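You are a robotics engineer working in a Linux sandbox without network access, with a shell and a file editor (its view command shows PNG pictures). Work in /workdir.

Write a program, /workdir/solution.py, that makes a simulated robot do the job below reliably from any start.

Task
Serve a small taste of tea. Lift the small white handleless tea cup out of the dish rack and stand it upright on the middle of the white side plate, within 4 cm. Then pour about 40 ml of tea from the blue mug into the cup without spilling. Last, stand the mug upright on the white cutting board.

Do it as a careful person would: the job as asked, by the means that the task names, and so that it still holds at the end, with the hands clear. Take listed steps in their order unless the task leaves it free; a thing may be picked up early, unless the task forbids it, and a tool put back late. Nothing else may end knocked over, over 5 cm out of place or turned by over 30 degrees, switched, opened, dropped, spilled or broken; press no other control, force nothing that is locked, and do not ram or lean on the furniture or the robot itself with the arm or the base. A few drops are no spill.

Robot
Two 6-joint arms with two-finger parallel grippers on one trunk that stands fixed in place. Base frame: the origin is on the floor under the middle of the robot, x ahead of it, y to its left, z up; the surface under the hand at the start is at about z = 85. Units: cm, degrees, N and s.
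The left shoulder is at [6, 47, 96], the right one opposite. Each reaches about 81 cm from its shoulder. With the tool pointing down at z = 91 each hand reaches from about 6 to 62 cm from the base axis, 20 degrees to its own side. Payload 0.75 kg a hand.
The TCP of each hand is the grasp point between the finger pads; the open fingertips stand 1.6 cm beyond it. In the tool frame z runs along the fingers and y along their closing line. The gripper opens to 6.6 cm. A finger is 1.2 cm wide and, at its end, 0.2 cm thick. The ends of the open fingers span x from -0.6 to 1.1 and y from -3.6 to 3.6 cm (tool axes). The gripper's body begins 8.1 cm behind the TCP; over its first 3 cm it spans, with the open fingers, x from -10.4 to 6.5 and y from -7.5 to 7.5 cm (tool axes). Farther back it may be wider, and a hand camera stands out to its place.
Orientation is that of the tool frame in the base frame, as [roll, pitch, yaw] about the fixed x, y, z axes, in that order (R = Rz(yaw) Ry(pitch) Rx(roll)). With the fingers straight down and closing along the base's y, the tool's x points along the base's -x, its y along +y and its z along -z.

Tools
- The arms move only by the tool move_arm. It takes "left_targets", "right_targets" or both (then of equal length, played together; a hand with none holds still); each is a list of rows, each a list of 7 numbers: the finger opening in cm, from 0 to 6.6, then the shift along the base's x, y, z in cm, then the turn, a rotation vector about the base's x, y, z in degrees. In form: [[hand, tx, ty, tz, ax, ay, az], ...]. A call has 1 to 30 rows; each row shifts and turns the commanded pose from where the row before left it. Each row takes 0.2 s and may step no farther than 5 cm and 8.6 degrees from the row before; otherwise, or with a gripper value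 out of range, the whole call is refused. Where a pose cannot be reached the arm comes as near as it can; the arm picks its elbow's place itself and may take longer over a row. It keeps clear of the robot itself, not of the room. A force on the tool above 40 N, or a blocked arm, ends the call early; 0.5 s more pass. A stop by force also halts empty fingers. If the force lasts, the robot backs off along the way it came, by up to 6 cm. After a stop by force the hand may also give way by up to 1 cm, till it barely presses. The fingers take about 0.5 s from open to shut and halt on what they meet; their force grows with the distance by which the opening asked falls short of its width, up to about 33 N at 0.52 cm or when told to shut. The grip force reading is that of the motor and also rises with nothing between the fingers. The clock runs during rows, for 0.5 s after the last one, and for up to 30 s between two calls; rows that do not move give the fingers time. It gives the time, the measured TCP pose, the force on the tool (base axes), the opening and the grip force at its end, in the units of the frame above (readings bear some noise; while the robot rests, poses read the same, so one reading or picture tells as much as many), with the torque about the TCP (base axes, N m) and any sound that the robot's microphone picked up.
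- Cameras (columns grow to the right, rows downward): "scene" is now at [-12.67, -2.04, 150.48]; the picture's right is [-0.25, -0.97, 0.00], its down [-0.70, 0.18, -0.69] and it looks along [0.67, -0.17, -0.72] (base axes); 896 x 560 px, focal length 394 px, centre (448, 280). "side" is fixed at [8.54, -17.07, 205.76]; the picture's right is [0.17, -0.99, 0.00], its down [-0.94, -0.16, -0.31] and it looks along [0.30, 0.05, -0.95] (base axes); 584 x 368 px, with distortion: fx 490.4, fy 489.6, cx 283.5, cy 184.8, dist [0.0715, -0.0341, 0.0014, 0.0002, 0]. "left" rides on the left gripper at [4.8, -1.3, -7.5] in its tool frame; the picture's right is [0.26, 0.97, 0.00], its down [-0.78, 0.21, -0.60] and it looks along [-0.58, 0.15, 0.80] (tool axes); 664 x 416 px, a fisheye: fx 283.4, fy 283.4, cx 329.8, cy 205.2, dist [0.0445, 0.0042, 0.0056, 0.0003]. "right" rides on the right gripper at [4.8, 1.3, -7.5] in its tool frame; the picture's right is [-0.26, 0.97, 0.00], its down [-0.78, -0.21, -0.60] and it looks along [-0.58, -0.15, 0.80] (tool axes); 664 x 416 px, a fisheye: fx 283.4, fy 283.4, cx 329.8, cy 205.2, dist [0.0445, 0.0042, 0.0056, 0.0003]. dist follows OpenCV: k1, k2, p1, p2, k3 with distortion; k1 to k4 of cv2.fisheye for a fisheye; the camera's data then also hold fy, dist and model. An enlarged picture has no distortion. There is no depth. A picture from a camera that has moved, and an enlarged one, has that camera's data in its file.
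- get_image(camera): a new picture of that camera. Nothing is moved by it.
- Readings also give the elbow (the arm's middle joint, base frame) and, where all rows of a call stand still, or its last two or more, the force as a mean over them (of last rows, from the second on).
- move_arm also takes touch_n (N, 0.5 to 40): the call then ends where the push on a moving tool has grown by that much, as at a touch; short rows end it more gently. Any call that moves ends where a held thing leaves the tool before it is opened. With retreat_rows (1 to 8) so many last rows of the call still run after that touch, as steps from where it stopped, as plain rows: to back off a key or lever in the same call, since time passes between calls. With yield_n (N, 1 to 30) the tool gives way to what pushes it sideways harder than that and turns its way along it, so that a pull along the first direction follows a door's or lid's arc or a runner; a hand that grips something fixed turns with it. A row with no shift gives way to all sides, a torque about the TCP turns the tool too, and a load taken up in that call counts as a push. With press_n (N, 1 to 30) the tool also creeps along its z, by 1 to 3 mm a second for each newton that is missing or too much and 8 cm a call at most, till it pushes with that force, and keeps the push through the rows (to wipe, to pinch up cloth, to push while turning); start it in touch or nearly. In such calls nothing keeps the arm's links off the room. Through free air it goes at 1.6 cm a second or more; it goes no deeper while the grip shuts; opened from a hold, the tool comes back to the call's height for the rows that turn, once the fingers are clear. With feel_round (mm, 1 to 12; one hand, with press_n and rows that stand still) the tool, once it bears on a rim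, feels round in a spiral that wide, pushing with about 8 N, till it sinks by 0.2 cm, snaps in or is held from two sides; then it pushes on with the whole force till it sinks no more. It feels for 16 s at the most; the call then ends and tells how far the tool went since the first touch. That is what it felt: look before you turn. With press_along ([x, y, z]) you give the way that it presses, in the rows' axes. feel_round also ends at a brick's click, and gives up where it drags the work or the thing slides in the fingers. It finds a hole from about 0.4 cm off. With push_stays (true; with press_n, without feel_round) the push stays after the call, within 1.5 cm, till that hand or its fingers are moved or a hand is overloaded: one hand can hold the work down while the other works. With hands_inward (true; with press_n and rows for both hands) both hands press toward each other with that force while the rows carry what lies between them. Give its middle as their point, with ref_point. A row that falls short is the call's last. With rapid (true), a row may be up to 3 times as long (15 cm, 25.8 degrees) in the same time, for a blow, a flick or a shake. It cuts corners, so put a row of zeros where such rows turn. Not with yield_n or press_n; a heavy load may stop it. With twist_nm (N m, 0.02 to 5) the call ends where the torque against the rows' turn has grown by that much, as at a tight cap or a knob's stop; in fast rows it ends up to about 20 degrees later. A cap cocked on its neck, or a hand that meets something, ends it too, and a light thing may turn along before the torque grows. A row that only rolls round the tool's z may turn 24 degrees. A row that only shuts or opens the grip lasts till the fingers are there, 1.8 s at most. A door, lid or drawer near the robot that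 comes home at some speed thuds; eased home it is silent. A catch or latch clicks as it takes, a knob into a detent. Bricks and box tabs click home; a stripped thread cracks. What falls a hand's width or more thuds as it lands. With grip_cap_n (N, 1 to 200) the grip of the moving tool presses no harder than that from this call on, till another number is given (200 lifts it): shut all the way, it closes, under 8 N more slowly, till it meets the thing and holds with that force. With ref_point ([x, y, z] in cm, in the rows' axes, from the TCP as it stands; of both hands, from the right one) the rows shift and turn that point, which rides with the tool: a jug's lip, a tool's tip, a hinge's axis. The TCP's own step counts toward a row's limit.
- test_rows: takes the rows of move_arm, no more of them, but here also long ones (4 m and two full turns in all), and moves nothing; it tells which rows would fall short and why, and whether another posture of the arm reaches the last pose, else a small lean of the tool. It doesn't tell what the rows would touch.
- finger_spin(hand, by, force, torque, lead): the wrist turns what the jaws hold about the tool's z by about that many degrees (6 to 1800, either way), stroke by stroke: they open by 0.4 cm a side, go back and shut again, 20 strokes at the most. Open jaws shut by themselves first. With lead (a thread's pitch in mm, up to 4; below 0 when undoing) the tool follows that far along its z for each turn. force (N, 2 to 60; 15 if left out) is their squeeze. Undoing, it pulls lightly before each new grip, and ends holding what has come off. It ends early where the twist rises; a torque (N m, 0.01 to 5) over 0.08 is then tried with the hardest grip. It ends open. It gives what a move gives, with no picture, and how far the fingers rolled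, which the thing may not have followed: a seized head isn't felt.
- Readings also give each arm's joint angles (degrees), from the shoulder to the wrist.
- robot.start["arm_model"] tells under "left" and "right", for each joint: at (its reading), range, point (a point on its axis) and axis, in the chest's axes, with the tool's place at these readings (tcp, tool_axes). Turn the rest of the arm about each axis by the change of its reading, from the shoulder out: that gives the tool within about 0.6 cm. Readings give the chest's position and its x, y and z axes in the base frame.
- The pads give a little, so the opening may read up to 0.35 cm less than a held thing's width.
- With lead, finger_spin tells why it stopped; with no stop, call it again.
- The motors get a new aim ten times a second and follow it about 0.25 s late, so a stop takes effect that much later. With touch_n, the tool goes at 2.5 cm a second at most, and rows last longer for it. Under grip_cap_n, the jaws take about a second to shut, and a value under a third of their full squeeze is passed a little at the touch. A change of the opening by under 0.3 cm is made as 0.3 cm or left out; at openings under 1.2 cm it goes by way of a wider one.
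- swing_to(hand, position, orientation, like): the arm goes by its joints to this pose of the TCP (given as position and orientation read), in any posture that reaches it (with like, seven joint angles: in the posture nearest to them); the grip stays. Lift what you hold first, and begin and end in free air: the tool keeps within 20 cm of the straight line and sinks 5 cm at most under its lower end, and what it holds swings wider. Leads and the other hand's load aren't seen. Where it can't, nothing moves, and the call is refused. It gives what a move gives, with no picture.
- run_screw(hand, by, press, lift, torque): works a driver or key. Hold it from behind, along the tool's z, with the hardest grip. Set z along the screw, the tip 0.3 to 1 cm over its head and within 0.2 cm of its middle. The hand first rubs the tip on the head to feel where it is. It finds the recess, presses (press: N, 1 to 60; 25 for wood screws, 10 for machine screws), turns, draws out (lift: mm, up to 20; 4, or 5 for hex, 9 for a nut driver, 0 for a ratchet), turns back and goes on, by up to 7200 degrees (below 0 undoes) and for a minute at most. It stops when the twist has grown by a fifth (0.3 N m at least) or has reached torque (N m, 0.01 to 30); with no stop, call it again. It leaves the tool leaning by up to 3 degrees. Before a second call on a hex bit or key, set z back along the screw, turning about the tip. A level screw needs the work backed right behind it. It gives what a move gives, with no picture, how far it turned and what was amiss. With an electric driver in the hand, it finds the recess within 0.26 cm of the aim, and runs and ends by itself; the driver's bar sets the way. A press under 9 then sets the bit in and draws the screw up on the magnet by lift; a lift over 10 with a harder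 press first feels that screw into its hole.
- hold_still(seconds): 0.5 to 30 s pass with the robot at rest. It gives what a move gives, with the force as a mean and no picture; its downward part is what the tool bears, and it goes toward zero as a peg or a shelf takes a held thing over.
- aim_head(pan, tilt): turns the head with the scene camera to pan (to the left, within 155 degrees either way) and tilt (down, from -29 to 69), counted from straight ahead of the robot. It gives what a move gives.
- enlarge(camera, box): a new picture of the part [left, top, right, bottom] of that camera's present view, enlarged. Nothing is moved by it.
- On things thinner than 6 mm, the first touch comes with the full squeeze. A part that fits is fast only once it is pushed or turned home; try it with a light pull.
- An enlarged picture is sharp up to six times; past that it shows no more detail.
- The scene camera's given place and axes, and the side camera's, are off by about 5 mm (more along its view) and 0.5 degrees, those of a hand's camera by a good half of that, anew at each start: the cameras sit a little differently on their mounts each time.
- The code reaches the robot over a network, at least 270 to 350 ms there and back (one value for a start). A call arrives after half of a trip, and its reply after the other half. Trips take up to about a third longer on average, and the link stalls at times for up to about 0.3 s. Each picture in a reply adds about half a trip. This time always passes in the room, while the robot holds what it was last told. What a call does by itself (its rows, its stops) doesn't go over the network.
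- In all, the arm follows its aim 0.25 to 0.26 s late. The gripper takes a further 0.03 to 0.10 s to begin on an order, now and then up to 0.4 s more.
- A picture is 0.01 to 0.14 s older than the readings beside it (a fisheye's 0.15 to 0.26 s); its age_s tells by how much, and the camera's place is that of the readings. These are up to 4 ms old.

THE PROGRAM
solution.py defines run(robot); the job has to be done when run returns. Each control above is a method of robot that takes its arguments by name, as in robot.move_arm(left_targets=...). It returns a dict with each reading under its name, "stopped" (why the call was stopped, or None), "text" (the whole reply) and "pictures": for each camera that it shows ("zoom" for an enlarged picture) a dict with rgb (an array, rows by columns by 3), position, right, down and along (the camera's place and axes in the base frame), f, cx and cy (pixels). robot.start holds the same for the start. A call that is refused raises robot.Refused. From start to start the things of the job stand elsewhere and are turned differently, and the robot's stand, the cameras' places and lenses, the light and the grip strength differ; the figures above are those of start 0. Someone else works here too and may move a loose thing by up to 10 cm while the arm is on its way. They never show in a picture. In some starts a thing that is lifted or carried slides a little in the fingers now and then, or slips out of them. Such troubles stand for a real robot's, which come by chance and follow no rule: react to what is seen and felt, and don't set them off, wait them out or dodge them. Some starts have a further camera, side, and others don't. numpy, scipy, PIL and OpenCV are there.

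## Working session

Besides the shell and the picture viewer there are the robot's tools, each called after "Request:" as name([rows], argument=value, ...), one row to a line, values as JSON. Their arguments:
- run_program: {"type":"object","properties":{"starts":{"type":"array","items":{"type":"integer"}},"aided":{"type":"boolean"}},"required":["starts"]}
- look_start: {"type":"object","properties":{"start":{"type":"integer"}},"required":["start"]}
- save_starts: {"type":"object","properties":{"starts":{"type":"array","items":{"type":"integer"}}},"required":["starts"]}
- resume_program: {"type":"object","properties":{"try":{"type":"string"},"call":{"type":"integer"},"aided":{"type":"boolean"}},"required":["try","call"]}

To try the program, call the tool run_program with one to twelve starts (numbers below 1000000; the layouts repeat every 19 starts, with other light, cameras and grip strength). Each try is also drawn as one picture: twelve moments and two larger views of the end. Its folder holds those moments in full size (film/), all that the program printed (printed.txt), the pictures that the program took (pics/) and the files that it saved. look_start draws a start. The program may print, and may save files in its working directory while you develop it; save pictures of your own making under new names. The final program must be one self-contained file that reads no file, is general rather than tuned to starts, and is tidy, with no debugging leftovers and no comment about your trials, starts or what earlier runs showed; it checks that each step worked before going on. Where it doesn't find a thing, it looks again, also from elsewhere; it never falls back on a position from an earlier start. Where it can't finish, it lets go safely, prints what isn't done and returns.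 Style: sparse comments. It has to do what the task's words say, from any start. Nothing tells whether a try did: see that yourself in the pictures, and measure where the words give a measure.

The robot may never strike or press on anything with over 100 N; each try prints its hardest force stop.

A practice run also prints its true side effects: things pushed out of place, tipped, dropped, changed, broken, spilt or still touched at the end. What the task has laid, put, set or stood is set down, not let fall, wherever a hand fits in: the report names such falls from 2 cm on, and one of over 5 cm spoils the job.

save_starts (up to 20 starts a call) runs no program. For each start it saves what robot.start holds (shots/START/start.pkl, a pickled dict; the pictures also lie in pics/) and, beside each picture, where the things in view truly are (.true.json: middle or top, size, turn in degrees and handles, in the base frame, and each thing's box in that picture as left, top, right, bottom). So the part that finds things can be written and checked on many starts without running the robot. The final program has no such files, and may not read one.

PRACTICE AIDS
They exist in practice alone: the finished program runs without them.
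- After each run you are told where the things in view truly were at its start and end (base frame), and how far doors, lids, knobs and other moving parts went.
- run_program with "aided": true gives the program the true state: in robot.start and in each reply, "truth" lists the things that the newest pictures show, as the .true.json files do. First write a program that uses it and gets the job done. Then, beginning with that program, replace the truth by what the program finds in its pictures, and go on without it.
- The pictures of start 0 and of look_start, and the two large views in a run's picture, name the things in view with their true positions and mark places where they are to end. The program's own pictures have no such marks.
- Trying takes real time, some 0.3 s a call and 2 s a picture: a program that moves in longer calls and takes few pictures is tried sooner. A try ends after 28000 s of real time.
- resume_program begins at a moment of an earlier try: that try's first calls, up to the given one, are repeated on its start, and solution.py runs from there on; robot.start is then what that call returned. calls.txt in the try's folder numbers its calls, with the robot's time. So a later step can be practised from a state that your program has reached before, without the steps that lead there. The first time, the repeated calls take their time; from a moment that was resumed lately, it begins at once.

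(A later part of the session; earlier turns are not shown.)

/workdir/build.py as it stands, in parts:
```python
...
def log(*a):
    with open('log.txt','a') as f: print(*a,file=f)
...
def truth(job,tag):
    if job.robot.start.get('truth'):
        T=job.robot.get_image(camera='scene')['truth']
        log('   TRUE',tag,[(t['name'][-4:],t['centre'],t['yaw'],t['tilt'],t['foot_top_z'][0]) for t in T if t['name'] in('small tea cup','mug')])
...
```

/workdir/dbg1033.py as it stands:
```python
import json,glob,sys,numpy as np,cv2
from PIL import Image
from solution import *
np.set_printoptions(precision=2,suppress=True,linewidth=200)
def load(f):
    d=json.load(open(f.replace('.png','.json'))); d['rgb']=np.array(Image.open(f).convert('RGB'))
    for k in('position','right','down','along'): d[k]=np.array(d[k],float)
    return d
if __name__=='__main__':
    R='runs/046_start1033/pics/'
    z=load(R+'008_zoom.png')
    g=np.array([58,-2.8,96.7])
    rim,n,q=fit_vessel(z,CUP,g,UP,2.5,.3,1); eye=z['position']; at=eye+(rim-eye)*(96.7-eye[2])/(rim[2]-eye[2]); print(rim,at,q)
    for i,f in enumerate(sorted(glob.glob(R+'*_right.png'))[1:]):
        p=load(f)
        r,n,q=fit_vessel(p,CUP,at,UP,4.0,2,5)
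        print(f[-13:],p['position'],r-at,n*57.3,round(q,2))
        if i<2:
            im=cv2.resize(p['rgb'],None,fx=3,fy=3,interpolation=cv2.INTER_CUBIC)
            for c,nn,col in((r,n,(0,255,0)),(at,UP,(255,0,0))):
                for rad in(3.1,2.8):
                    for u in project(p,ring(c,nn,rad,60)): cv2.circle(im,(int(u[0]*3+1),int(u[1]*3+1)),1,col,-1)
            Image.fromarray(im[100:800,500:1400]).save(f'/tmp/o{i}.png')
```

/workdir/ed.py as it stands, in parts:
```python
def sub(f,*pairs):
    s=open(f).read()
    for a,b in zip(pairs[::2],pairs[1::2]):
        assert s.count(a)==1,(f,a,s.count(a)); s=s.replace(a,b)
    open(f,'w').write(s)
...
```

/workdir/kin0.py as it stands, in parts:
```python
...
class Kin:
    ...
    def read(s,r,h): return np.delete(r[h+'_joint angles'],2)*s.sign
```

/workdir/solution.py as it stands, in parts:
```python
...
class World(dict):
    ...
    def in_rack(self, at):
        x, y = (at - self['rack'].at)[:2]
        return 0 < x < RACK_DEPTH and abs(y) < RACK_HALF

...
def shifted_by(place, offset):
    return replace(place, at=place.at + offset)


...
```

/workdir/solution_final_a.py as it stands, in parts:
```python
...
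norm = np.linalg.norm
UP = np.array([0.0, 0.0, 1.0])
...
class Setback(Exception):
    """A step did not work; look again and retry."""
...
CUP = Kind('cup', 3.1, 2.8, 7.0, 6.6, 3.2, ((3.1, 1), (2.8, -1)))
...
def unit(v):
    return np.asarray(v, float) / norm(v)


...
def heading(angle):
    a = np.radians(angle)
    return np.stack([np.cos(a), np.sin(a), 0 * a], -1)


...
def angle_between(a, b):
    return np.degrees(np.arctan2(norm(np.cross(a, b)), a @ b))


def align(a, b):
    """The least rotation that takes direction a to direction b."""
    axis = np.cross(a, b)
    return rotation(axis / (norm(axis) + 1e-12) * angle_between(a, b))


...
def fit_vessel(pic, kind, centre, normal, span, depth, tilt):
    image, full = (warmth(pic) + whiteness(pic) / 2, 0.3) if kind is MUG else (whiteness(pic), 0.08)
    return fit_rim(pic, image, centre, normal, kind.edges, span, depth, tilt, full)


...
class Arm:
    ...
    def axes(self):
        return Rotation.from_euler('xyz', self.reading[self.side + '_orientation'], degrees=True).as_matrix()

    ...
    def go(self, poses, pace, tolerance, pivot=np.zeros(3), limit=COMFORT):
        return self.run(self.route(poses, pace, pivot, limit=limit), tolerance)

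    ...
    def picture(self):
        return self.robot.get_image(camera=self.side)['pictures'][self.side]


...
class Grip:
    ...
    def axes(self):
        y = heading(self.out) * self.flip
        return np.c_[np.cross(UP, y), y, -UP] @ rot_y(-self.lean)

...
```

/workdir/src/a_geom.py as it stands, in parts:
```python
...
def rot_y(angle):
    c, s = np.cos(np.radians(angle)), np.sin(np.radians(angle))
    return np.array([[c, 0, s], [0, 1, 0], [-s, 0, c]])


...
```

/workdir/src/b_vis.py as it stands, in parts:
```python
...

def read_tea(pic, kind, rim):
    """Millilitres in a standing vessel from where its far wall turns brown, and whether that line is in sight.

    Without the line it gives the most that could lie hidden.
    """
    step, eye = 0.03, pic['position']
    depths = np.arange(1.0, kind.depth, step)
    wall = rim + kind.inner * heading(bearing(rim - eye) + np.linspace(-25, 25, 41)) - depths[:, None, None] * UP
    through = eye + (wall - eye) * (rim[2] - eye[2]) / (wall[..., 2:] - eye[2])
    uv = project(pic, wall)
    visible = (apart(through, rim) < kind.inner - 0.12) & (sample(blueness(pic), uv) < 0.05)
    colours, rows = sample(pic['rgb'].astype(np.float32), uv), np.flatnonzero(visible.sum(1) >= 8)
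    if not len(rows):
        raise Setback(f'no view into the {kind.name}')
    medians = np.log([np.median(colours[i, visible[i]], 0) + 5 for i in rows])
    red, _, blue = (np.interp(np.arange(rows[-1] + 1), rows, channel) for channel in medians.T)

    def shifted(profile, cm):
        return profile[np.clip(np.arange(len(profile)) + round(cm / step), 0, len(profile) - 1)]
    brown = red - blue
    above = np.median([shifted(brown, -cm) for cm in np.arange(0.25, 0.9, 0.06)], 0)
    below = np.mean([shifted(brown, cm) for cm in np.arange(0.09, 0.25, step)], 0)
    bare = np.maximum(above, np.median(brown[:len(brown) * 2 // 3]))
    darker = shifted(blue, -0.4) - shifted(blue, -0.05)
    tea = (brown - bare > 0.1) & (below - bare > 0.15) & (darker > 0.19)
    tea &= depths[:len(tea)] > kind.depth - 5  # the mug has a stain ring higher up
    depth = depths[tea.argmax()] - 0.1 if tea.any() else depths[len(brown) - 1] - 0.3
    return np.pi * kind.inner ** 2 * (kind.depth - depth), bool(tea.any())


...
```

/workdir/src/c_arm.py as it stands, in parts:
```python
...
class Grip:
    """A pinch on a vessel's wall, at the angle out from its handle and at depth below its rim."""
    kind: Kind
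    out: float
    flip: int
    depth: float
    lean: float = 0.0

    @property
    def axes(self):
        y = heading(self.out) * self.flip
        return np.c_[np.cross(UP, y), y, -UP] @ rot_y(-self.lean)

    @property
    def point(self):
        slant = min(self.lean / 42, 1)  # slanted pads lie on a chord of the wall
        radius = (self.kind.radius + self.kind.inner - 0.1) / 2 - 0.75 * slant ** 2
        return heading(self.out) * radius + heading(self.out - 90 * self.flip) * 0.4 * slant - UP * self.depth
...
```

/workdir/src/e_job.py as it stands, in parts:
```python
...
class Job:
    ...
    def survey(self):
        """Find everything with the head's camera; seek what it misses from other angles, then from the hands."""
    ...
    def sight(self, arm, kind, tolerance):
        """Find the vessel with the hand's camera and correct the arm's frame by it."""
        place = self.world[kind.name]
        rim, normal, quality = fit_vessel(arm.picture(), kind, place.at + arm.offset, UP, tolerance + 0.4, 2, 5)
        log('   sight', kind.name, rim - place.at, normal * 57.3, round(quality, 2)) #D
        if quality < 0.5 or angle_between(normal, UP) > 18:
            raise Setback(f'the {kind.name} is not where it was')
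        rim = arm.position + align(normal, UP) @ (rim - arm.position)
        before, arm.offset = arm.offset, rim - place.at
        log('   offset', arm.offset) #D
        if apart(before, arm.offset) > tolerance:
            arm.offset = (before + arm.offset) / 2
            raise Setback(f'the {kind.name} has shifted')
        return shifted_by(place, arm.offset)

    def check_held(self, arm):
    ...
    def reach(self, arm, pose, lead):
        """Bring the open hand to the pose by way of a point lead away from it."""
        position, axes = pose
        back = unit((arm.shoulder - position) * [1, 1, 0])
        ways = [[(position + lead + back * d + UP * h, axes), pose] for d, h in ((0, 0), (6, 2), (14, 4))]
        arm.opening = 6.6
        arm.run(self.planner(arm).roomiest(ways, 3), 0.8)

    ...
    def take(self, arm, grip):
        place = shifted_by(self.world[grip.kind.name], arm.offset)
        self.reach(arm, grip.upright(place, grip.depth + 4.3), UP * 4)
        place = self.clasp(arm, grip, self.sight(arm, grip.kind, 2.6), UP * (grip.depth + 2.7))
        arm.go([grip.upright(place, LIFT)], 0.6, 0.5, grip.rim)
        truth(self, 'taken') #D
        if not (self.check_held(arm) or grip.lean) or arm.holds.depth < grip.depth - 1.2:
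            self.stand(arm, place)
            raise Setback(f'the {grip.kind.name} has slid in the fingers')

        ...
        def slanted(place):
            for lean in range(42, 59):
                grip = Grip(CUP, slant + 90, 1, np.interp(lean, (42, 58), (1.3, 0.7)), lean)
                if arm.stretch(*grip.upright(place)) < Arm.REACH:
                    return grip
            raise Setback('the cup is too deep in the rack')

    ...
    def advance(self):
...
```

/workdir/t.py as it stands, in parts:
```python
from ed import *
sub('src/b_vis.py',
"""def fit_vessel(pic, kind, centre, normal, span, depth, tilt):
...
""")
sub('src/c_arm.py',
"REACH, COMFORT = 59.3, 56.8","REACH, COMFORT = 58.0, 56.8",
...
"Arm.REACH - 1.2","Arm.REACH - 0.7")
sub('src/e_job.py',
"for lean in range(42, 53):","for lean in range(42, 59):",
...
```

```bash
cd /workdir && cat > tsight.py <<'E'
import pickle,sys,time,numpy as np
from dbg1033 import *
from multiprocessing import Pool
S=pickle.load(open('sightset.pkl','rb'))
def A(p,g,n): return fit_vessel(p,CUP,g,n,4,2,5)
def B(p,g,n):
    r=A(p,g,n)
    if r[2]>0.6: return r
    return max([r]+[fit_vessel(p,CUP,g,unit(n+.12*heading(a)),4,3.5,5) for a in range(0,360,60)],key=lambda f:f[2])
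def C(p,g,n):
    r=A(p,g,n)
    if r[2]>0.6: return r
    return max([r]+[fit_vessel(p,CUP,g+2.2*heading(b),unit(n+.12*heading(a)),2.6,2.5,5) for a in range(0,360,90) for b in range(0,360,90)],key=lambda f:f[2])
def D(p,g,n):
    r=A(p,g,n)
    if r[2]>0.6: return r
    r=max([r]+[fit_vessel(p,CUP,g+2.2*heading(b),unit(n+.12*heading(a)),2.6,2.5,5) for a in range(0,360,90) for b in range(0,360,90)],key=lambda f:f[2])
    return fit_vessel(p,CUP,r[0],r[1],0.6,2,5)
def one(i):
    f,(r,n,q)=S[i]; p=load(f); rng=np.random.default_rng(i)
    g=r+rng.uniform(1.5,3.8)*heading(rng.uniform(0,360))+UP*rng.normal(0,.7)
    n0=unit(n+np.tan(np.radians(rng.uniform(3,11)))*heading(rng.uniform(0,360)))
    out=[]
    for m in (A,B,C,D):
        t=time.process_time(); a,b,c=m(p,g,n0); out.append((norm(a-r),angle_between(b,n),c,time.process_time()-t))
    return out
if __name__=='__main__':
    with Pool(2) as P: O=np.array(P.map(one,range(len(S))))
    for k,nm in enumerate('ABCD'):
        e,a,q,t=O[:,k].T
        print(nm,'accepted',(q>=.5).sum(),'of',len(q),'wrong accepted',((q>=.5)&(e>.5)).sum(),'err 95/max',np.percentile(e[q>=.5],[50,95,100]),'ang',np.percentile(a[q>=.5],[50,95,100]),'t max',t.max().round(1))
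E
OMP_NUM_THREADS=1 OPENBLAS_NUM_THREADS=1 python3 tsight.py
```

```text
A accepted 51 of 92 wrong accepted 0 err 95/max [0.01 0.06 0.1 ] ang [0.06 0.49 0.89] t max 0.3
B accepted 91 of 92 wrong accepted 0 err 95/max [0.01 0.06 0.4 ] ang [0.06 0.8  1.7 ] t max 2.6
C accepted 92 of 92 wrong accepted 0 err 95/max [0.01 0.05 0.16] ang [0.06 0.62 1.22] t max 4.0
D accepted 92 of 92 wrong accepted 0 err 95/max [0.01 0.05 0.1 ] ang [0.05 0.81 1.68] t max 3.9
```

```bash
cd /workdir && cp -r src src_v7 && cat ed.py && python3 - <<'E'
import re
p='src/b_vis.py'; s=open(p).read()
old='''def read_tea('''
new='''def fit_standing(pic, kind, guess, span):
    """Fit a standing vessel in a hand's picture, in which it may seem both shifted and leaning."""
    fits = [fit_vessel(pic, kind, guess, UP, span, 2, 5)]
    if fits[0][2] < 0.6:
        ways = heading(np.arange(0, 360, 90))
        fits += [fit_vessel(pic, kind, guess + 0.55 * span * shift, unit(UP + 0.12 * lean), 0.65 * span, 2.5, 5)
                 for shift in ways for lean in ways]
    return max(fits, key=lambda fit: fit[2])


def read_tea('''
assert s.count(old)==1; open(p,'w').write(s.replace(old,new))
p='src/e_job.py'; s=open(p).read()
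old=s[s.index("        rim, normal, quality = fit_vessel(arm.picture(), kind, place.at + arm.offset"):s.index("        rim = arm.position + align(normal, UP)")]
new='''        for back in (0, 3):
            if back:
                arm.go([(arm.position - back * arm.axes[:, 2], arm.axes)], 1, 1)
            rim, normal, quality = fit_standing(arm.picture(), kind, place.at + arm.offset, tolerance + 0.4)
            log('   sight', kind.name, rim - place.at, normal * 57.3, round(quality, 2)) #D
            if quality > 0.5 and angle_between(normal, UP) < 18:
                break
        else:
            raise Setback(f'the {kind.name} is not where it was')
'''
open(p,'w').write(s.replace(old,new))
E
python3 build.py; grep -n "def take_from_rack" -A42 src/e_job.py; grep -n "def put" -A16 src/e_job.py
```

```text
def sub(f,*pairs):
    s=open(f).read()
    for a,b in zip(pairs[::2],pairs[1::2]):
        assert s.count(a)==1,(f,a,s.count(a)); s=s.replace(a,b)
    open(f,'w').write(s)
def between(f,a,b,new):
    s=open(f).read(); i=s.index(a); j=s.index(b,i) if b else len(s); open(f,'w').write(s[:i]+new+s[j:])
217:    def take_from_rack(self, arm):
218-        """Reach in at a slant between the tiers, pinch the cup's side and draw it out over the rail."""
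219-        slant, inward = 42, heading(0)
220-
221-        def slanted(place):
222-            for lean in range(42, 59):
223-                grip = Grip(CUP, slant + 90, 1, np.interp(lean, (42, 58), (1.3, 0.7)), lean)
224-                if arm.stretch(*grip.upright(place)) < Arm.REACH:
225-                    return grip
226-            raise Setback('the cup is too deep in the rack')
227-
228-        def swing():
229-            """The narrower the fingers close, the farther the cup swings toward their line and the lower it hangs."""
230-            return max(0, 29 - 37 * arm.gap)
231-        place = shifted_by(self.world['cup'], arm.offset)
232-        look = place.at + UP * 4.5 - heading(slant) * 4, slanted(place).axes
233-        self.reach(arm, look, UP * 2 - inward * 10)
234-        place = self.sight(arm, CUP, 3.6)
235-        grip = slanted(place)
236-        place = self.clasp(arm, grip, place, UP * 3.8 - heading(slant) * 1.2)
237-        # The cup's foot swings forward in this grip, so back off from its neighbours while lifting.
238-        place, lift = shifted_by(place, -heading(slant) * 0.9), RACK_RAIL - RACK_SHELF + 1
239-        arm.go([grip.upright(place, 2), grip.upright(place, lift)], 0.8, 0.2, grip.foot, Arm.REACH - 0.6)
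240-        truth(self, 'lifted') #D
241-        self.check_held(arm)
242-        out = self.world['cup'].at[0] - self.world['rack'].at[0] + CUP.radius + 2
243-        lift += swing() / 25
244-        arm.go([grip.upright(shifted_by(place, -inward * d), lift + h) for d, h in ((1.2, 0.4), (out, 0.9))],
245-               0.35, 1, grip.foot, Arm.REACH - 0.6)
246-        truth(self, 'drawn') #D
247-        self.check_held(arm)
248-        arm.holds = replace(grip, lean=grip.lean - swing(), depth=grip.depth - swing() / 20)
249-
250-    def goals(self, arm, kind, final):
251-        """Where this arm may stand the vessel, as (cost, place): its final place, or one for the other arm."""
252-        if not final:
253-            return self.planner(self.left).handovers(MUG, (-105, -90, -75, 75, 90, 105), arm)
254-        other = self.planner(self.right if arm is self.left else self.left)
255-        support = self.world['plate' if kind is CUP else 'board'].at
256-        at = np.r_[support[:2], self.world.rim_height(kind, support)]
257-        if kind is CUP:  # the pouring hand needs room in front of the rack
258-            at[0] -= np.clip(at[0] + 12.5 - self.world['rack'].at[0], 0, 1.3)
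259-        short, yaws = unit((arm.shoulder - at) * [1, 1, 0]), range(0, 360, 10 if kind is CUP else 30)
266:    def put(self, arm, final=True):
267-        """Carry the vessel to its goal, see that nothing has moved meanwhile, and set it down."""
268-        kind = arm.holds.kind
269-        for _ in range(4):
270-            _, goal, qs = self.planner(arm).carry(arm.holds, self.goals(arm, kind, final), arm.joints)
271-            log('carry', arm.holds, round(_, 1), goal) #D
272-            self.convey(arm, qs, 1)
273-            before = {name: self.world[name].at for name in ('plate', 'board')}
274-            self.seek(before)
275-            if all(apart(at, self.world[name].at) < 1.5 for name, at in before.items()):
276-                break
277-        self.check_held(arm)
278-        truth(self, 'over') #D
279-        self.stand(arm, shifted_by(goal, arm.offset))
280-
281-    def stand(self, arm, place):
282-        """Lower the vessel by touch onto this place in the arm's frame, and leave it."""
```

Request:
run_program(starts=[1033,1037], aided=true)

```text
start 1033: the program ran to its end; ended at 556 s after 336 calls; force stops 0; side effects: none; picture: runs/047_start1033/film.png
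truly, at the start (base frame, cm): small tea cup middle [58.0, -2.8, 93.2], turned -90.0 degrees; side plate top [37.8, 17.5, 85.6], turned -84.0 degrees; mug middle [42.9, -14.4, 89.7], turned 36.0 degrees; board top [40.8, -34.4, 86.1], turned -174.0 degrees; beaded rice bowl middle [62.1, -11.3, 123.6], turned -60.0 degrees; plastic board middle [40.8, -34.4, 85.5], turned -174.0 degrees; beaded rice bowl middle [60.3, -12.8, 92.8], turned -90.0 degrees; dish rack middle [63.0, 0.8, 106.0], turned -90.0 degrees; side plate middle [37.8, 17.5, 86.0], turned -84.0 degrees
truly, at the end (base frame, cm): small tea cup middle [36.9, 17.2, 89.1], turned -56.0 degrees; side plate top [37.8, 17.5, 85.6], turned -85.0 degrees; mug middle [41.4, -33.2, 90.8], turned 47.0 degrees; board top [40.8, -34.4, 86.1], turned -175.0 degrees; plastic board middle [40.8, -34.4, 85.5], turned -175.0 degrees; side plate middle [37.8, 17.5, 86.0], turned -85.0 degrees
truly, parts that move: rice cooker heat dial turns from 210 (shut) to 0 (open) degrees: 210 at the start, 210 to 210 on the way, 210 at the end; left store cupboard door turns from 0 (shut) to 108 (open) degrees: 0 at the start, 0 to 0 on the way, 0 at the end
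Setback: the fingers missed the wall of the cup
Setback: the fingers missed the wall of the cup
Setback: the cup is not where it was
Done: about 38 ml in the cup.

start 1037: the program ran to its end; ended at 344 s after 233 calls; force stops 0; side effects: none; picture: runs/047_start1037/film.png
truly, at the start (base frame, cm): small tea cup middle [58.0, -2.8, 93.2], turned -90.0 degrees; side plate top [37.2, 24.9, 85.6], turned 154.0 degrees; mug middle [34.2, 2.6, 89.7], turned 149.0 degrees; board top [34.7, -33.7, 86.1], turned 86.0 degrees; side plate middle [37.2, 24.9, 86.0], turned 154.0 degrees; beaded rice bowl middle [62.1, -11.3, 123.6], turned -60.0 degrees; dish rack middle [63.0, 0.7, 106.0], turned -90.0 degrees; cream soup bowl middle [60.2, 6.5, 97.8], turned -90.0 degrees; cream soup bowl middle [60.2, 6.4, 96.4], turned -90.0 degrees; plastic board middle [34.7, -33.7, 85.5], turned 86.0 degrees; cream soup bowl middle [60.2, 6.5, 95.1], turned -90.0 degrees; cream soup bowl middle [60.3, 6.5, 93.7], turned -90.0 degrees; beaded rice bowl middle [60.3, -12.8, 92.8], turned -90.0 degrees; cream soup bowl middle [60.3, 6.5, 92.4], turned -90.0 degrees
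truly, at the end (base frame, cm): small tea cup middle [37.0, 25.3, 89.1], turned -35.0 degrees; side plate top [37.2, 24.9, 85.6], turned 154.0 degrees; mug middle [34.4, -31.4, 90.8], turned 97.0 degrees; plastic board middle [34.7, -33.7, 85.5], turned 86.0 degrees; side plate middle [37.2, 24.9, 86.0], turned 154.0 degrees
truly, parts that move: rice cooker heat dial turns from 210 (shut) to 0 (open) degrees: 210 at the start, 210 to 210 on the way, 210 at the end; left store cupboard door turns from 0 (shut) to 108 (open) degrees: 0 at the start, 0 to 0 on the way, 0 at the end
Done: about 40 ml in the cup.
```

```bash
cd /workdir && head -70 runs/047_start1033/log.txt | cut -c1-230; echo ======; head -30 runs/047_start1037/log.txt | cut -c1-230
```

```text
left at [ 25.04  48.55 111.92] miss [-0.03 -0.06  0.06] corr 0 q [  5 -30 107   0 104   5] gap 6.6 t 1.5
right at [ 25.16 -48.56 111.8 ] miss [-0.15  0.05  0.18] corr 0 q [ -4 -30 107   0 103  -4] gap 6.6 t 4.3
   plate 1.0 [36.75 16.5  87.  ]@0
   board 0.94 [ 39.5 -34.   86.1]@5
   rack 0.62 [49.5 -0.5 85. ]@0
   examine mug [ 40.5 -15.5  94.5] [ 41.95 -16.05  92.58] 0.98
   mug [ 40.15 -15.55  94.5 ]@36 tea 70.8 True
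   cup search 0.49 [55.8 -3.2 96.7]
   examine cup [55.8 -3.2 96.7] [56.21 -3.21 96.31] 0.66
STEP the cup on the middle of the plate
right at [ 52.64  -5.78 101.13] miss [ 0.11 -0.09  0.07] corr 0 q [41 28 70  1 41 -1] gap 6.6 t 13.1
   sight cup [ 2.63 -0.77 -0.33] [ 5.18 -7.27 56.6 ] 0.71
   offset [ 3.05 -1.36  0.02]
right at [56.74 -3.37 99.28] miss [-0.01 -0.11 -0.06] corr 0 q [40 39 53  2 45 -3] gap 2.9 t 18.5
right at [57.75 -2.23 98.8 ] miss [-0.13 -0.45 -3.38] corr 0 q [40 44 46  2 48 -2] gap 2.9 t 23.3
right at [56.61 -3.5  98.85] miss [0.12 0.02 0.37] corr 0 q [40 39 54  1 45 -2] gap 2.9 t 25.2
SETBACK the fingers missed the wall of the cup
right at [ 46.66  -3.43 102.27] miss [-0.05 -0.07  0.03] corr 1 q [48 22 76 -7 40 10] gap 2.9 t 30.9
right at [ 24.53 -48.82 112.46] miss [ 0.48  0.31 -0.48] corr 0 q [ -6 -31 106   0 105  -6] gap 2.9 t 34.9
   plate 1.0 [36.75 16.5  87.  ]@0
   board 0.94 [ 39.5 -34.   86.1]@5
   rack 0.62 [49.5 -0.5 85. ]@0
   examine mug [ 40.5 -15.5  94.5] [ 41.95 -16.05  92.58] 0.97
   mug [ 40.15 -15.55  94.5 ]@36 tea 69.7 True
   examine cup [55.72 -3.19 96.7 ] [56.02 -4.42 96.  ] 0.7
STEP the cup on the middle of the plate
right at [ 55.48  -8.25 100.97] miss [-0.26 -0.16  0.25] corr 0 q [37 29 68  5 42 -8] gap 6.6 t 43.2
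   sight cup [ 2.92 -0.42  0.25] [ 4.94 -7.38 56.61] 0.73
   offset [ 3.27 -0.96  0.07]
right at [56.39 -4.13 99.31] miss [ 0.   -0.14 -0.04] corr 0 q [40 37 57  2 44 -3] gap 2.9 t 45.9
right at [57.53 -3.36 97.36] miss [-0.25 -0.1  -1.89] corr 0 q [40 41 53  2 44 -3] gap 2.85 t 50.8
right at [57.71 -3.26 96.76] miss [-0.43 -0.2  -1.29] corr 0 q [40 42 53  3 43 -4] gap 1.73 t 56.5
   gap 0.0 [ 0.48  0.1  -0.28]
right at [56.34 -4.17 99.  ] miss [ 0.05 -0.1   0.27] corr 2 q [40 37 57  2 44 -3] gap 2.53 t 68.8
SETBACK the fingers missed the wall of the cup
right at [ 46.3   -4.09 102.81] miss [ 0.04 -0.08 -0.51] corr 0 q [48 20 79 -7 39 10] gap 2.9 t 73.0
right at [ 24.77 -48.41 112.46] miss [ 0.24 -0.1  -0.48] corr 0 q [ -4 -31 106   0 105  -4] gap 2.9 t 77.0
   plate 1.0 [36.5 16.5 87. ]@0
   board 0.94 [ 39.5 -34.   86.1]@5
   rack 0.59 [48.5  -0.75 85.  ]@0
   examine mug [ 40.5 -15.5  94.5] [ 41.95 -16.05  92.58] 0.98
   mug [ 40.15 -15.55  94.5 ]@36 tea 69.7 True
   examine cup [55.15 -4.37 96.7 ] [55.55 -2.85 97.18] 0.62
STEP the cup on the middle of the plate
right at [ 56.8   -6.54 100.93] miss [-0.34  0.04  0.34] corr 0 q [38 34 60  5 45 -6] gap 6.6 t 85.7
   sight cup [ 2.48 -0.41  0.64] [-2.44 -5.   57.03] 0.75
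   offset [ 2.32 -0.74  0.29]
right at [56.37 -2.48 99.56] miss [ 0.08 -0.07 -0.07] corr 0 q [41 40 51  0 47 -1] gap 2.9 t 88.2
right at [57.52 -1.73 95.92] miss [-0.18 -0.02 -0.23] corr 0 q [41 44 51  1 42 -1] gap 2.9 t 90.4
   gap 0.43 [0.2  0.04 0.26]
right at [ 56.71  -2.61 103.62] miss [-0.1   0.08 -0.06] corr 2 q [41 38 48  1 48 -1] gap 0.4 t 97.5
   TRUE lifted [(' cup', [59.1, -3.3, 101.6], -116.0, 23, 96.7), ('mug', [42.9, -14.4, 89.7], 36.0, 0, 85.0)]
right at [ 44.17  -2.21 105.35] miss [-0.06 -0.1  -0.33] corr 0 q [ 52  20  74 -10  45  15] gap 0.4 t 107.7
   TRUE drawn [(' cup', [46.6, -3.1, 103.5], -117.0, 21, 98.7), ('mug', [42.9, -14.4, 89.7], 36.0, 0, 85.0)]
carry cup(132,1,28,0.6) 20.9 [27.28  0.   92.  ]@15
right at [27.66  0.9  95.38] miss [-0.07 -0.02 -0.18] corr 0 q [68 18 91 -7 44 14] gap 0.4 t 116.4
   plate 1.0 [36.5 16.5 87. ]@0
   board 0.65 [ 39.5 -34.   86.1]@5
   TRUE over [(' cup', [30.2, 0.3, 93.4], -101.0, 10, 89.3), ('mug', [42.9, -14.4, 89.7], 36.0, 0, 85.0)]
   sunk 0.66 [27.55  0.83 94.72]
   sunk 0.07 [27.59  1.1  94.65]
   sunk 0.3 [27.53  0.93 94.35]
   sunk 0.54 [27.58  0.89 93.81]
   sunk 0.35 [27.64  0.86 93.46]
   sunk 0.22 [27.58  0.92 93.24]
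   sunk 0.35 [27.65  0.89 92.89]
   sunk 0.33 [27.55  0.92 92.56]
   sunk 0.37 [27.56  1.01 92.19]
   sunk 0.32 [27.62  0.89 91.87]
   sunk 0.45 [27.58  0.88 91.42]
======
left at [ 25.02  48.59 111.83] miss [-0.01 -0.08  0.16] corr 0 q [  4 -30 107   0 104   4] gap 6.6 t 4.1
right at [ 24.98 -48.55 111.88] miss [0.03 0.06 0.11] corr 0 q [ -4 -31 107   0 104  -4] gap 6.6 t 8.7
   plate 1.0 [36.5  24.75 87.  ]@0
   board 0.89 [ 34.  -32.5  86.1]@85
   rack 0.81 [50.5  0.5 85. ]@0
   examine mug [35.   2.  94.5] [35.11  1.92 94.45] 0.84
   mug [35.07  1.92 94.5 ]@148 tea 74.3 True
   cup search 0.63 [56.7 -2.4 96.7]
   examine cup [56.7 -2.4 96.7] [57.97 -2.53 95.7 ] 0.95
STEP the cup on the middle of the plate
right at [ 53.81  -5.14 101.  ] miss [-0.09 -0.04  0.2 ] corr 0 q [41 30 65  1 43 -2] gap 6.6 t 17.9
   sight cup [ 1.87 -1.52 -1.07] [ 5.49 -3.32 56.94] 0.78
   offset [ 2.37 -1.82 -0.64]
right at [57.07 -3.24 98.51] miss [-0.05 -0.02  0.05] corr 0 q [40 40 53  2 45 -3] gap 2.9 t 20.5
right at [58.24 -2.52 95.67] miss [-0.32  0.06 -0.91] corr 0 q [40 44 52  2 40 -2] gap 2.86 t 24.0
   gap 0.99 [-0.03  0.14  0.65]
right at [ 57.08  -3.19 102.93] miss [-0.06  0.11  0.09] corr 1 q [40 38 49  1 48 -2] gap 0.77 t 30.0
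   TRUE lifted [(' cup', [58.2, -4.1, 101.0], -84.0, 10, 97.0), ('mug', [34.2, 2.6, 89.7], 149.0, 0, 85.0)]
right at [ 45.67  -2.72 104.  ] miss [ 0.26 -0.2  -0.07] corr 0 q [50 21 75 -8 43 11] gap 0.77 t 38.9
   TRUE drawn [(' cup', [46.7, -3.5, 102.2], -82.0, 9, 98.2), ('mug', [34.2, 2.6, 89.7], 149.0, 0, 85.0)]
carry cup(132,1,41,1.3) 25.6 [26.23 12.   92.  ]@15
right at [ 26.95  11.62 101.95] miss [0.05 0.07 0.13] corr 0 q [ 74  28  66 -16  46  24] gap 0.75 t 49.1
   plate 0.77 [36.5 25.  87. ]@0
   board 0.35 [ 34.5 -32.5  86.1]@85
   TRUE over [(' cup', [28.0, 11.5, 100.2], -67.0, 9, 96.2), ('mug', [34.2, 2.6, 89.7], 149.0, 0, 85.0)]
   sunk 0.46 [ 26.83  11.75 101.49]
   sunk 0.25 [ 27.21  11.68 101.24]
   sunk 0.71 [ 27.01  11.69 100.53]
   sunk 0.29 [ 27.01  11.68 100.24]
   sunk 0.13 [ 27.    11.66 100.11]
```

View /workdir/runs/046_start1037/film.png

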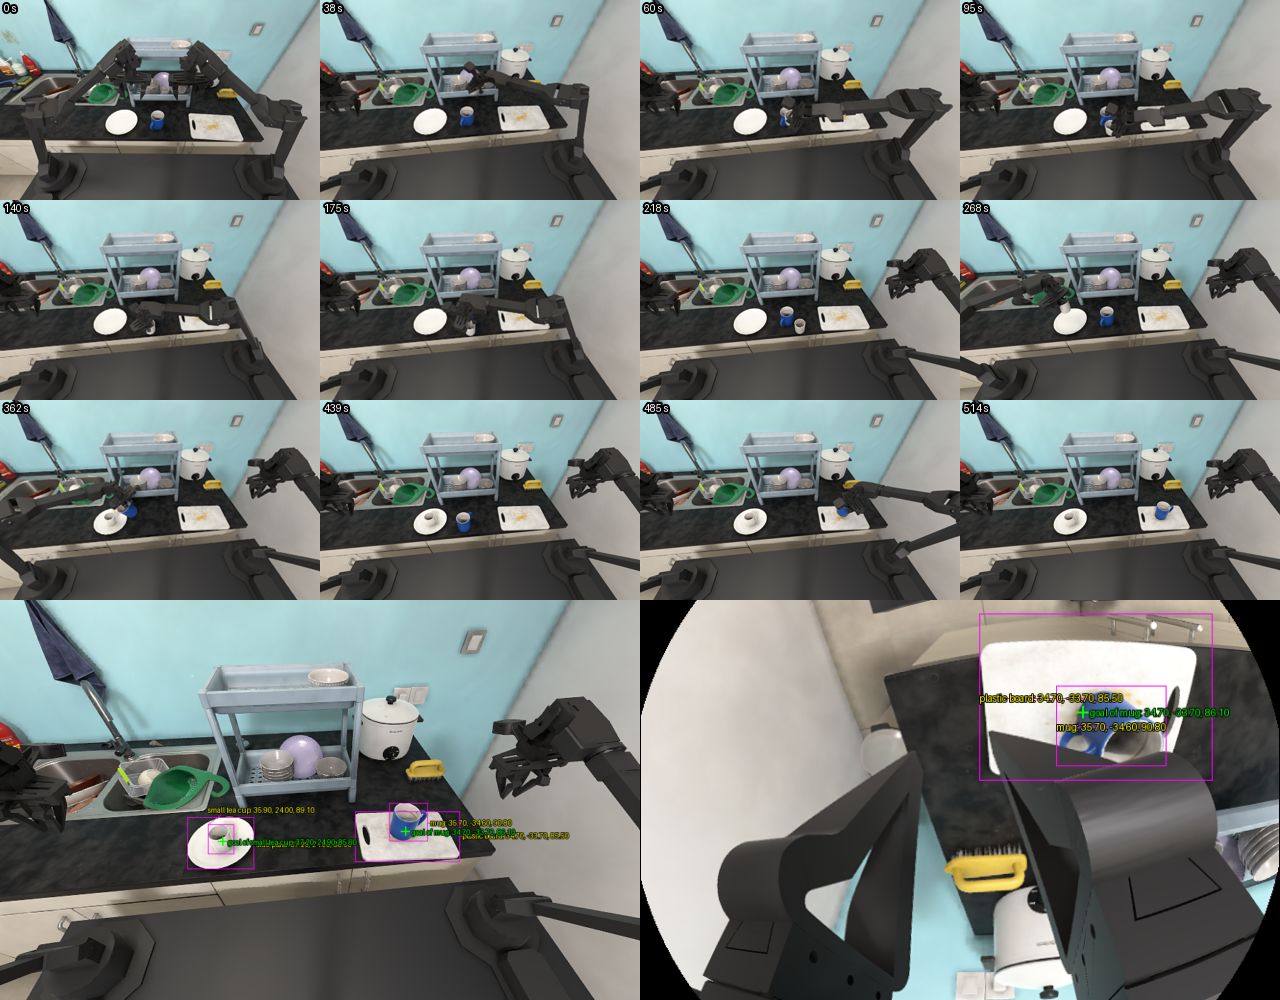

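```bash
cd /workdir && cat > clasps.py <<'E'
import glob,re,numpy as np
rows=[]
for f in sorted(glob.glob('runs/0[34]*/log.txt')):
    if int(f[5:8])<33: continue
    L=open(f).read().split('\n')
    try: i=next(k for k,l in enumerate(L) if 'sight cup' in l)
    except StopIteration: continue
    if not L[i-1].startswith('right at [ 5') and not L[i-1].startswith('right at [5'): continue
    nums=lambda s:[float(x) for x in re.findall(r'-?\d+\.?\d*',s)]
    s=nums(L[i]); 
    if 'offset' not in L[i+1]: continue
    m=nums(L[i+3]); g=[l for l in L[i+4:i+7] if l.strip().startswith('gap')]
    st=int(f.split('start')[1].split('/')[0])
    rows.append((st%19,f[5:18],s[3:5],nums(L[i+1]),m[3:6],nums(g[0]) if g else None))
for r in sorted(rows): print(*r)
E
python3 clasps.py | sed -E 's/[][,]//g'; ls runs/047_start1033/pics | grep right | head
```

```text
0 033_start152/ -0.84 1.0 0.61 0.49 -0.19 -0.25 0.04 -0.26 1.3 0.26 -0.02 0.21
0 033_start171/ -1.09 1.07 -0.26 1.0 -0.06 -0.1 -0.21 -0.3 1.25 -0.04 0.14 0.13
0 037_start1007 -1.05 0.4 -0.58 -0.06 -0.27 -0.14 -0.1 -0.44 1.22 0.15 0.12 0.22
0 045_start1026 -0.72 0.64 0.89 0.59 -0.39 -0.17 -0.06 -0.38 1.28 0.07 0.14 0.31
1 033_start172/ -0.94 -0.75 -0.56 0.19 -0.14 -0.02 -0.19 -0.91 1.1 -0.06 0.24 0.63
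1 037_start1008 -1.28 -0.81 0.06 0.43 0.43 -0.07 -0.03 -0.52 0.88 0.02 -0.0 0.37
1 045_start1027 -1.07 -0.71 0.09 1.09 0.21 -0.16 -0.14 -0.45 1.06 0.17 0.12 0.18
2 033_start173/ 1.97 1.44 1.47 -1.7 -0.53 0.05 -0.08 -0.67 1.12 0.0 0.01 0.42
2 037_start1009 2.03 1.08 -1.33 0.98 -0.56 -0.23 -0.18 -0.65 1.29 0.3 0.28 0.42
2 045_start1028 2.24 1.08 0.36 -0.77 -0.6 -0.14 -0.09 -0.53 1.37 0.03 0.19 0.35
3 033_start174/ 2.06 -1.98 0.97 -0.02 -0.11 -0.16 -0.13 -0.6 1.09 0.11 0.1 0.35
3 038_start1010 2.06 -1.86 0.42 -1.09 -0.1 -0.32 -0.03 -0.63 0.99 0.17 0.19 0.31
3 045_start1029 1.99 -1.28 -0.7 -0.7 -0.18 -0.06 -0.14 -0.55 1.22 0.05 0.14 0.32
4 033_start175/ 2.15 1.08 -0.06 -0.27 -0.71 -0.27 -0.03 -0.82 1.08 0.12 0.08 0.6
4 038_start1011 1.71 1.36 1.24 0.24 -0.66 -0.09 -0.22 -0.97 0.88 0.1 0.08 0.81
4 045_start1030 1.53 1.53 1.08 -0.61 -0.84 -0.0 -0.09 -0.82 1.14 0.02 0.16 0.67
5 035_start176/ -0.46 2.11 1.0 0.53 -0.29 -0.17 -0.18 -0.33 1.08 0.07 0.19 0.23
5 038_start1012 0.05 2.05 -1.01 -1.04 -0.3 -0.21 0.03 -0.28 1.18 0.14 -0.01 0.1
5 045_start1012 0.14 2.13 -0.98 -1.04 -0.3 -0.11 -0.08 -0.37 1.04 0.09 -0.01 0.13
5 045_start1031 -0.27 2.33 0.15 0.1 -0.53 -0.13 -0.02 -0.63 1.26 0.1 0.0 0.38
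6 035_start177/ -0.72 1.72 0.7 0.48 -0.25 -0.04 -0.18 -0.52 1.14 -0.03 0.17 0.35
6 038_start1013 -0.47 1.99 -0.53 0.91 -0.42 -0.08 -0.31 -0.72 1.13 -0.04 0.28 0.53
6 045_start1032 1.6 3.17 1.25 0.78 0.52 -0.08 -0.02 0.09 0.84 0.09 -0.03 -0.19
7 035_start178/ 5.48 -6.76 -0.57 -0.56 0.1 -0.07 -0.18 -1.07 0.75 -0.16 0.34 0.58
7 038_start1014 4.64 -7.26 1.26 -1.65 -0.31 -0.26 -0.14 -1.22 1.01 0.14 0.33 0.74
7 047_start1033 5.18 -7.27 3.05 -1.36 0.02 -0.13 -0.45 -3.38 None
8 035_start179/ 3.51 -1.21 0.47 -1.65 -0.32 -0.22 -0.07 -0.77 0.95 0.01 0.13 0.53
8 038_start1015 2.87 -1.66 1.76 0.05 -0.37 -0.09 -0.16 -0.63 1.19 0.03 0.24 0.34
9 033_start161/ 4.3 -3.46 1.3 -0.27 -0.37 -0.18 -0.2 -0.71 1.23 -0.01 0.27 0.43
9 035_start180/ 4.08 -3.42 0.31 -0.64 0.01 0.03 -0.19 -0.72 0.91 -0.05 0.26 0.35
9 038_start1016 4.11 -3.28 -0.53 -1.36 -0.06 -0.08 0.06 -0.78 0.85 0.1 -0.03 0.51
10 035_start181/ 2.97 -3.31 0.97 -0.56 0.2 -0.39 0.01 -0.76 0.81 0.03 0.26 0.49
10 036_start181/ 2.82 -3.09 0.94 -0.56 0.09 -0.31 -0.18 -1.6 0.52 0.07 0.59 1.19
10 038_start1017 3.16 -3.51 1.79 -2.17 0.07 -0.26 -0.05 -0.85 0.8 -0.05 0.34 0.55
11 035_start182/ 6.03 -3.45 0.55 -1.99 -0.57 -0.07 -0.22 -1.24 0.78 -0.21 0.33 0.91
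11 038_start1018 5.76 -3.26 1.17 -1.27 -0.26 -0.04 -0.07 -0.76 0.93 -0.18 0.2 0.42
11 047_start1037 5.49 -3.32 2.37 -1.82 -0.64 -0.32 0.06 -0.91 0.99 -0.03 0.14 0.65
12 033_start107/ 0.2 2.14 2.22 0.36 -0.27 -0.05 -0.17 -0.64 1.22 0.07 0.13 0.5
12 035_start183/ 0.31 1.66 0.17 0.18 -0.2 -0.09 -0.23 -0.72 1.09 0.02 0.23 0.46
12 037_start1000 0.24 1.41 1.2 -0.74 -0.46 -0.03 -0.07 -0.52 1.3 0.07 0.07 0.53
12 038_start1019 0.24 1.2 -0.32 -0.27 -0.14 -0.15 -0.17 -0.55 1.14 0.26 0.14 0.45
13 033_start127/ 0.98 -1.93 -0.08 -0.64 0.08 -0.12 -0.09 -0.92 0.88 0.04 0.18 0.6
13 035_start184/ 1.31 -2.24 -0.82 -0.67 0.12 -0.11 0.04 -0.6 1.01 0.05 0.1 0.36
13 037_start1001 1.04 -2.08 1.11 -0.1 0.31 -0.12 -0.04 -0.47 0.91 0.05 0.14 0.28
13 038_start1020 1.33 -2.35 -0.94 -0.08 0.07 -0.06 -0.2 -0.73 1.02 -0.01 0.16 0.41
14 033_start166/ 0.12 -3.54 1.12 -0.14 0.68 -0.18 -0.15 -0.74 0.79 0.17 0.27 0.45
14 035_start166/ 0.16 -3.58 1.14 -0.17 0.66 -0.15 -0.08 -0.77 0.79 0.12 0.11 0.42
14 035_start185/ -0.11 -3.51 0.11 -0.53 0.34 -0.26 -0.16 -0.45 1.27 0.09 0.24 0.23
14 037_start1002 0.39 -3.92 -0.92 -1.05 0.93 -0.13 0.01 -0.48 0.7 0.06 0.14 0.3
14 038_start1021 0.16 -3.94 0.29 -1.06 0.54 -0.13 -0.04 -0.33 1.14 -0.03 0.21 0.14
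15 035_start186/ 2.11 0.8 0.78 -1.21 -0.52 -0.03 -0.24 -0.87 1.01 0.17 0.16 0.74
15 037_start1003 1.91 1.34 0.33 -1.25 -0.15 0.0 -0.27 -0.55 0.94 0.08 0.16 0.43
15 045_start1022 2.37 0.35 -0.78 0.21 -0.5 -0.03 -0.25 -0.85 1.04 -0.04 0.19 0.72
16 037_start1004 1.19 -4.23 -0.83 -1.01 0.36 -0.13 -0.07 -1.08 0.67 -0.09 0.12 0.67
16 045_start1023 1.34 -4.18 -0.22 -0.9 0.33 -0.21 -0.06 -0.63 1.06 0.05 0.3 0.29
17 037_start1005 0.89 1.04 0.83 -0.03 -0.6 -0.06 -0.27 -0.65 1.29 0.02 0.12 0.46
17 045_start1024 1.16 0.88 -0.53 -0.03 -0.37 -0.02 -0.16 -0.78 0.85 0.13 -0.01 0.62
18 037_start1006 2.56 -0.49 0.04 -0.73 -0.08 -0.12 -0.11 -0.34 1.23 0.09 0.11 0.25
18 045_start1025 1.82 -0.58 1.62 -1.2 -0.55 -0.18 -0.1 -0.79 1.4 0.13 0.15 0.52
000_right.json
000_right.png
011_right.json
011_right.png
030_right.json
030_right.png
057_right.json
057_right.png
124_right.json
124_right.png
```

```bash
cd /workdir && python3 - <<'E'
from ed import *
sub('src/c_arm.py',
'''    lean: float = 0.0

''','''    lean: float = 0.0
    up: tuple = (0, 0, 1)  # the true vertical as the arm's readings have it

''',
"return np.c_[np.cross(UP, y), y, -UP] @ rot_y(-self.lean)",
"return align(UP, self.up) @ np.c_[np.cross(UP, y), y, -UP] @ rot_y(-self.lean)")
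sub('src/e_job.py',
'''        """Find the vessel with the hand's camera and correct the arm's frame by it."""''',
'''        """Find the vessel with the hand's camera and correct the arm's frame by it; gives its place and axis."""''',
'''            raise Setback(f'the {kind.name} has shifted')
        return shifted_by(place, arm.offset)
''','''            raise Setback(f'the {kind.name} has shifted')
        return shifted_by(place, arm.offset), tuple(normal)
''',
"self.sight(arm, grip.kind, 2.6), UP","self.sight(arm, grip.kind, 2.6)[0], UP",
"        def slanted(place):\n","        def slanted(place, up):\n",
"(1.3, 0.7)), lean)","(1.3, 0.7)), lean, up)",
'''        def swing():''','''        def lookout(place, up=Grip.up):
            return place.at + UP * 4.5 - heading(slant) * 4, slanted(place, up).axes

        def swing():''',
'''        place = shifted_by(self.world['cup'], arm.offset)
        look = place.at + UP * 4.5 - heading(slant) * 4, slanted(place).axes
        self.reach(arm, look, UP * 2 - inward * 10)
        place = self.sight(arm, CUP, 3.6)
        grip = slanted(place)
''','''        self.reach(arm, lookout(shifted_by(self.world['cup'], arm.offset)), UP * 2 - inward * 10)
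        arm.go([lookout(*self.sight(arm, CUP, 4))], 1.2, 0.5)
        place, up = self.sight(arm, CUP, 2)
        grip = slanted(place, up)
''')
E
grep -n "def align" -A5 src/a_geom.py; cat > t_rack.py <<'E'

def run(robot):
    job=Job(robot)
    for i in range(3):
        try:
            job.survey()
            if not job.world.in_rack(job.world['cup'].at): break
            job.advance(); truth(job,'stood'); break
        except Setback as s: print('Setback',s)
E
python3 build.py t_rack.py; python3 -c "
import solution,time
g=solution.Grip(solution.CUP,30,1,2); t=time.time()
for i in range(1000): g.axes
print(time.time()-t)"
```

```text
99:def align(a, b):
100-    """The least rotation that takes direction a to direction b."""
101-    axis = np.cross(a, b)
102-    return rotation(axis / (norm(axis) + 1e-12) * angle_between(a, b))
103-
104-
0.0809946060180664
```

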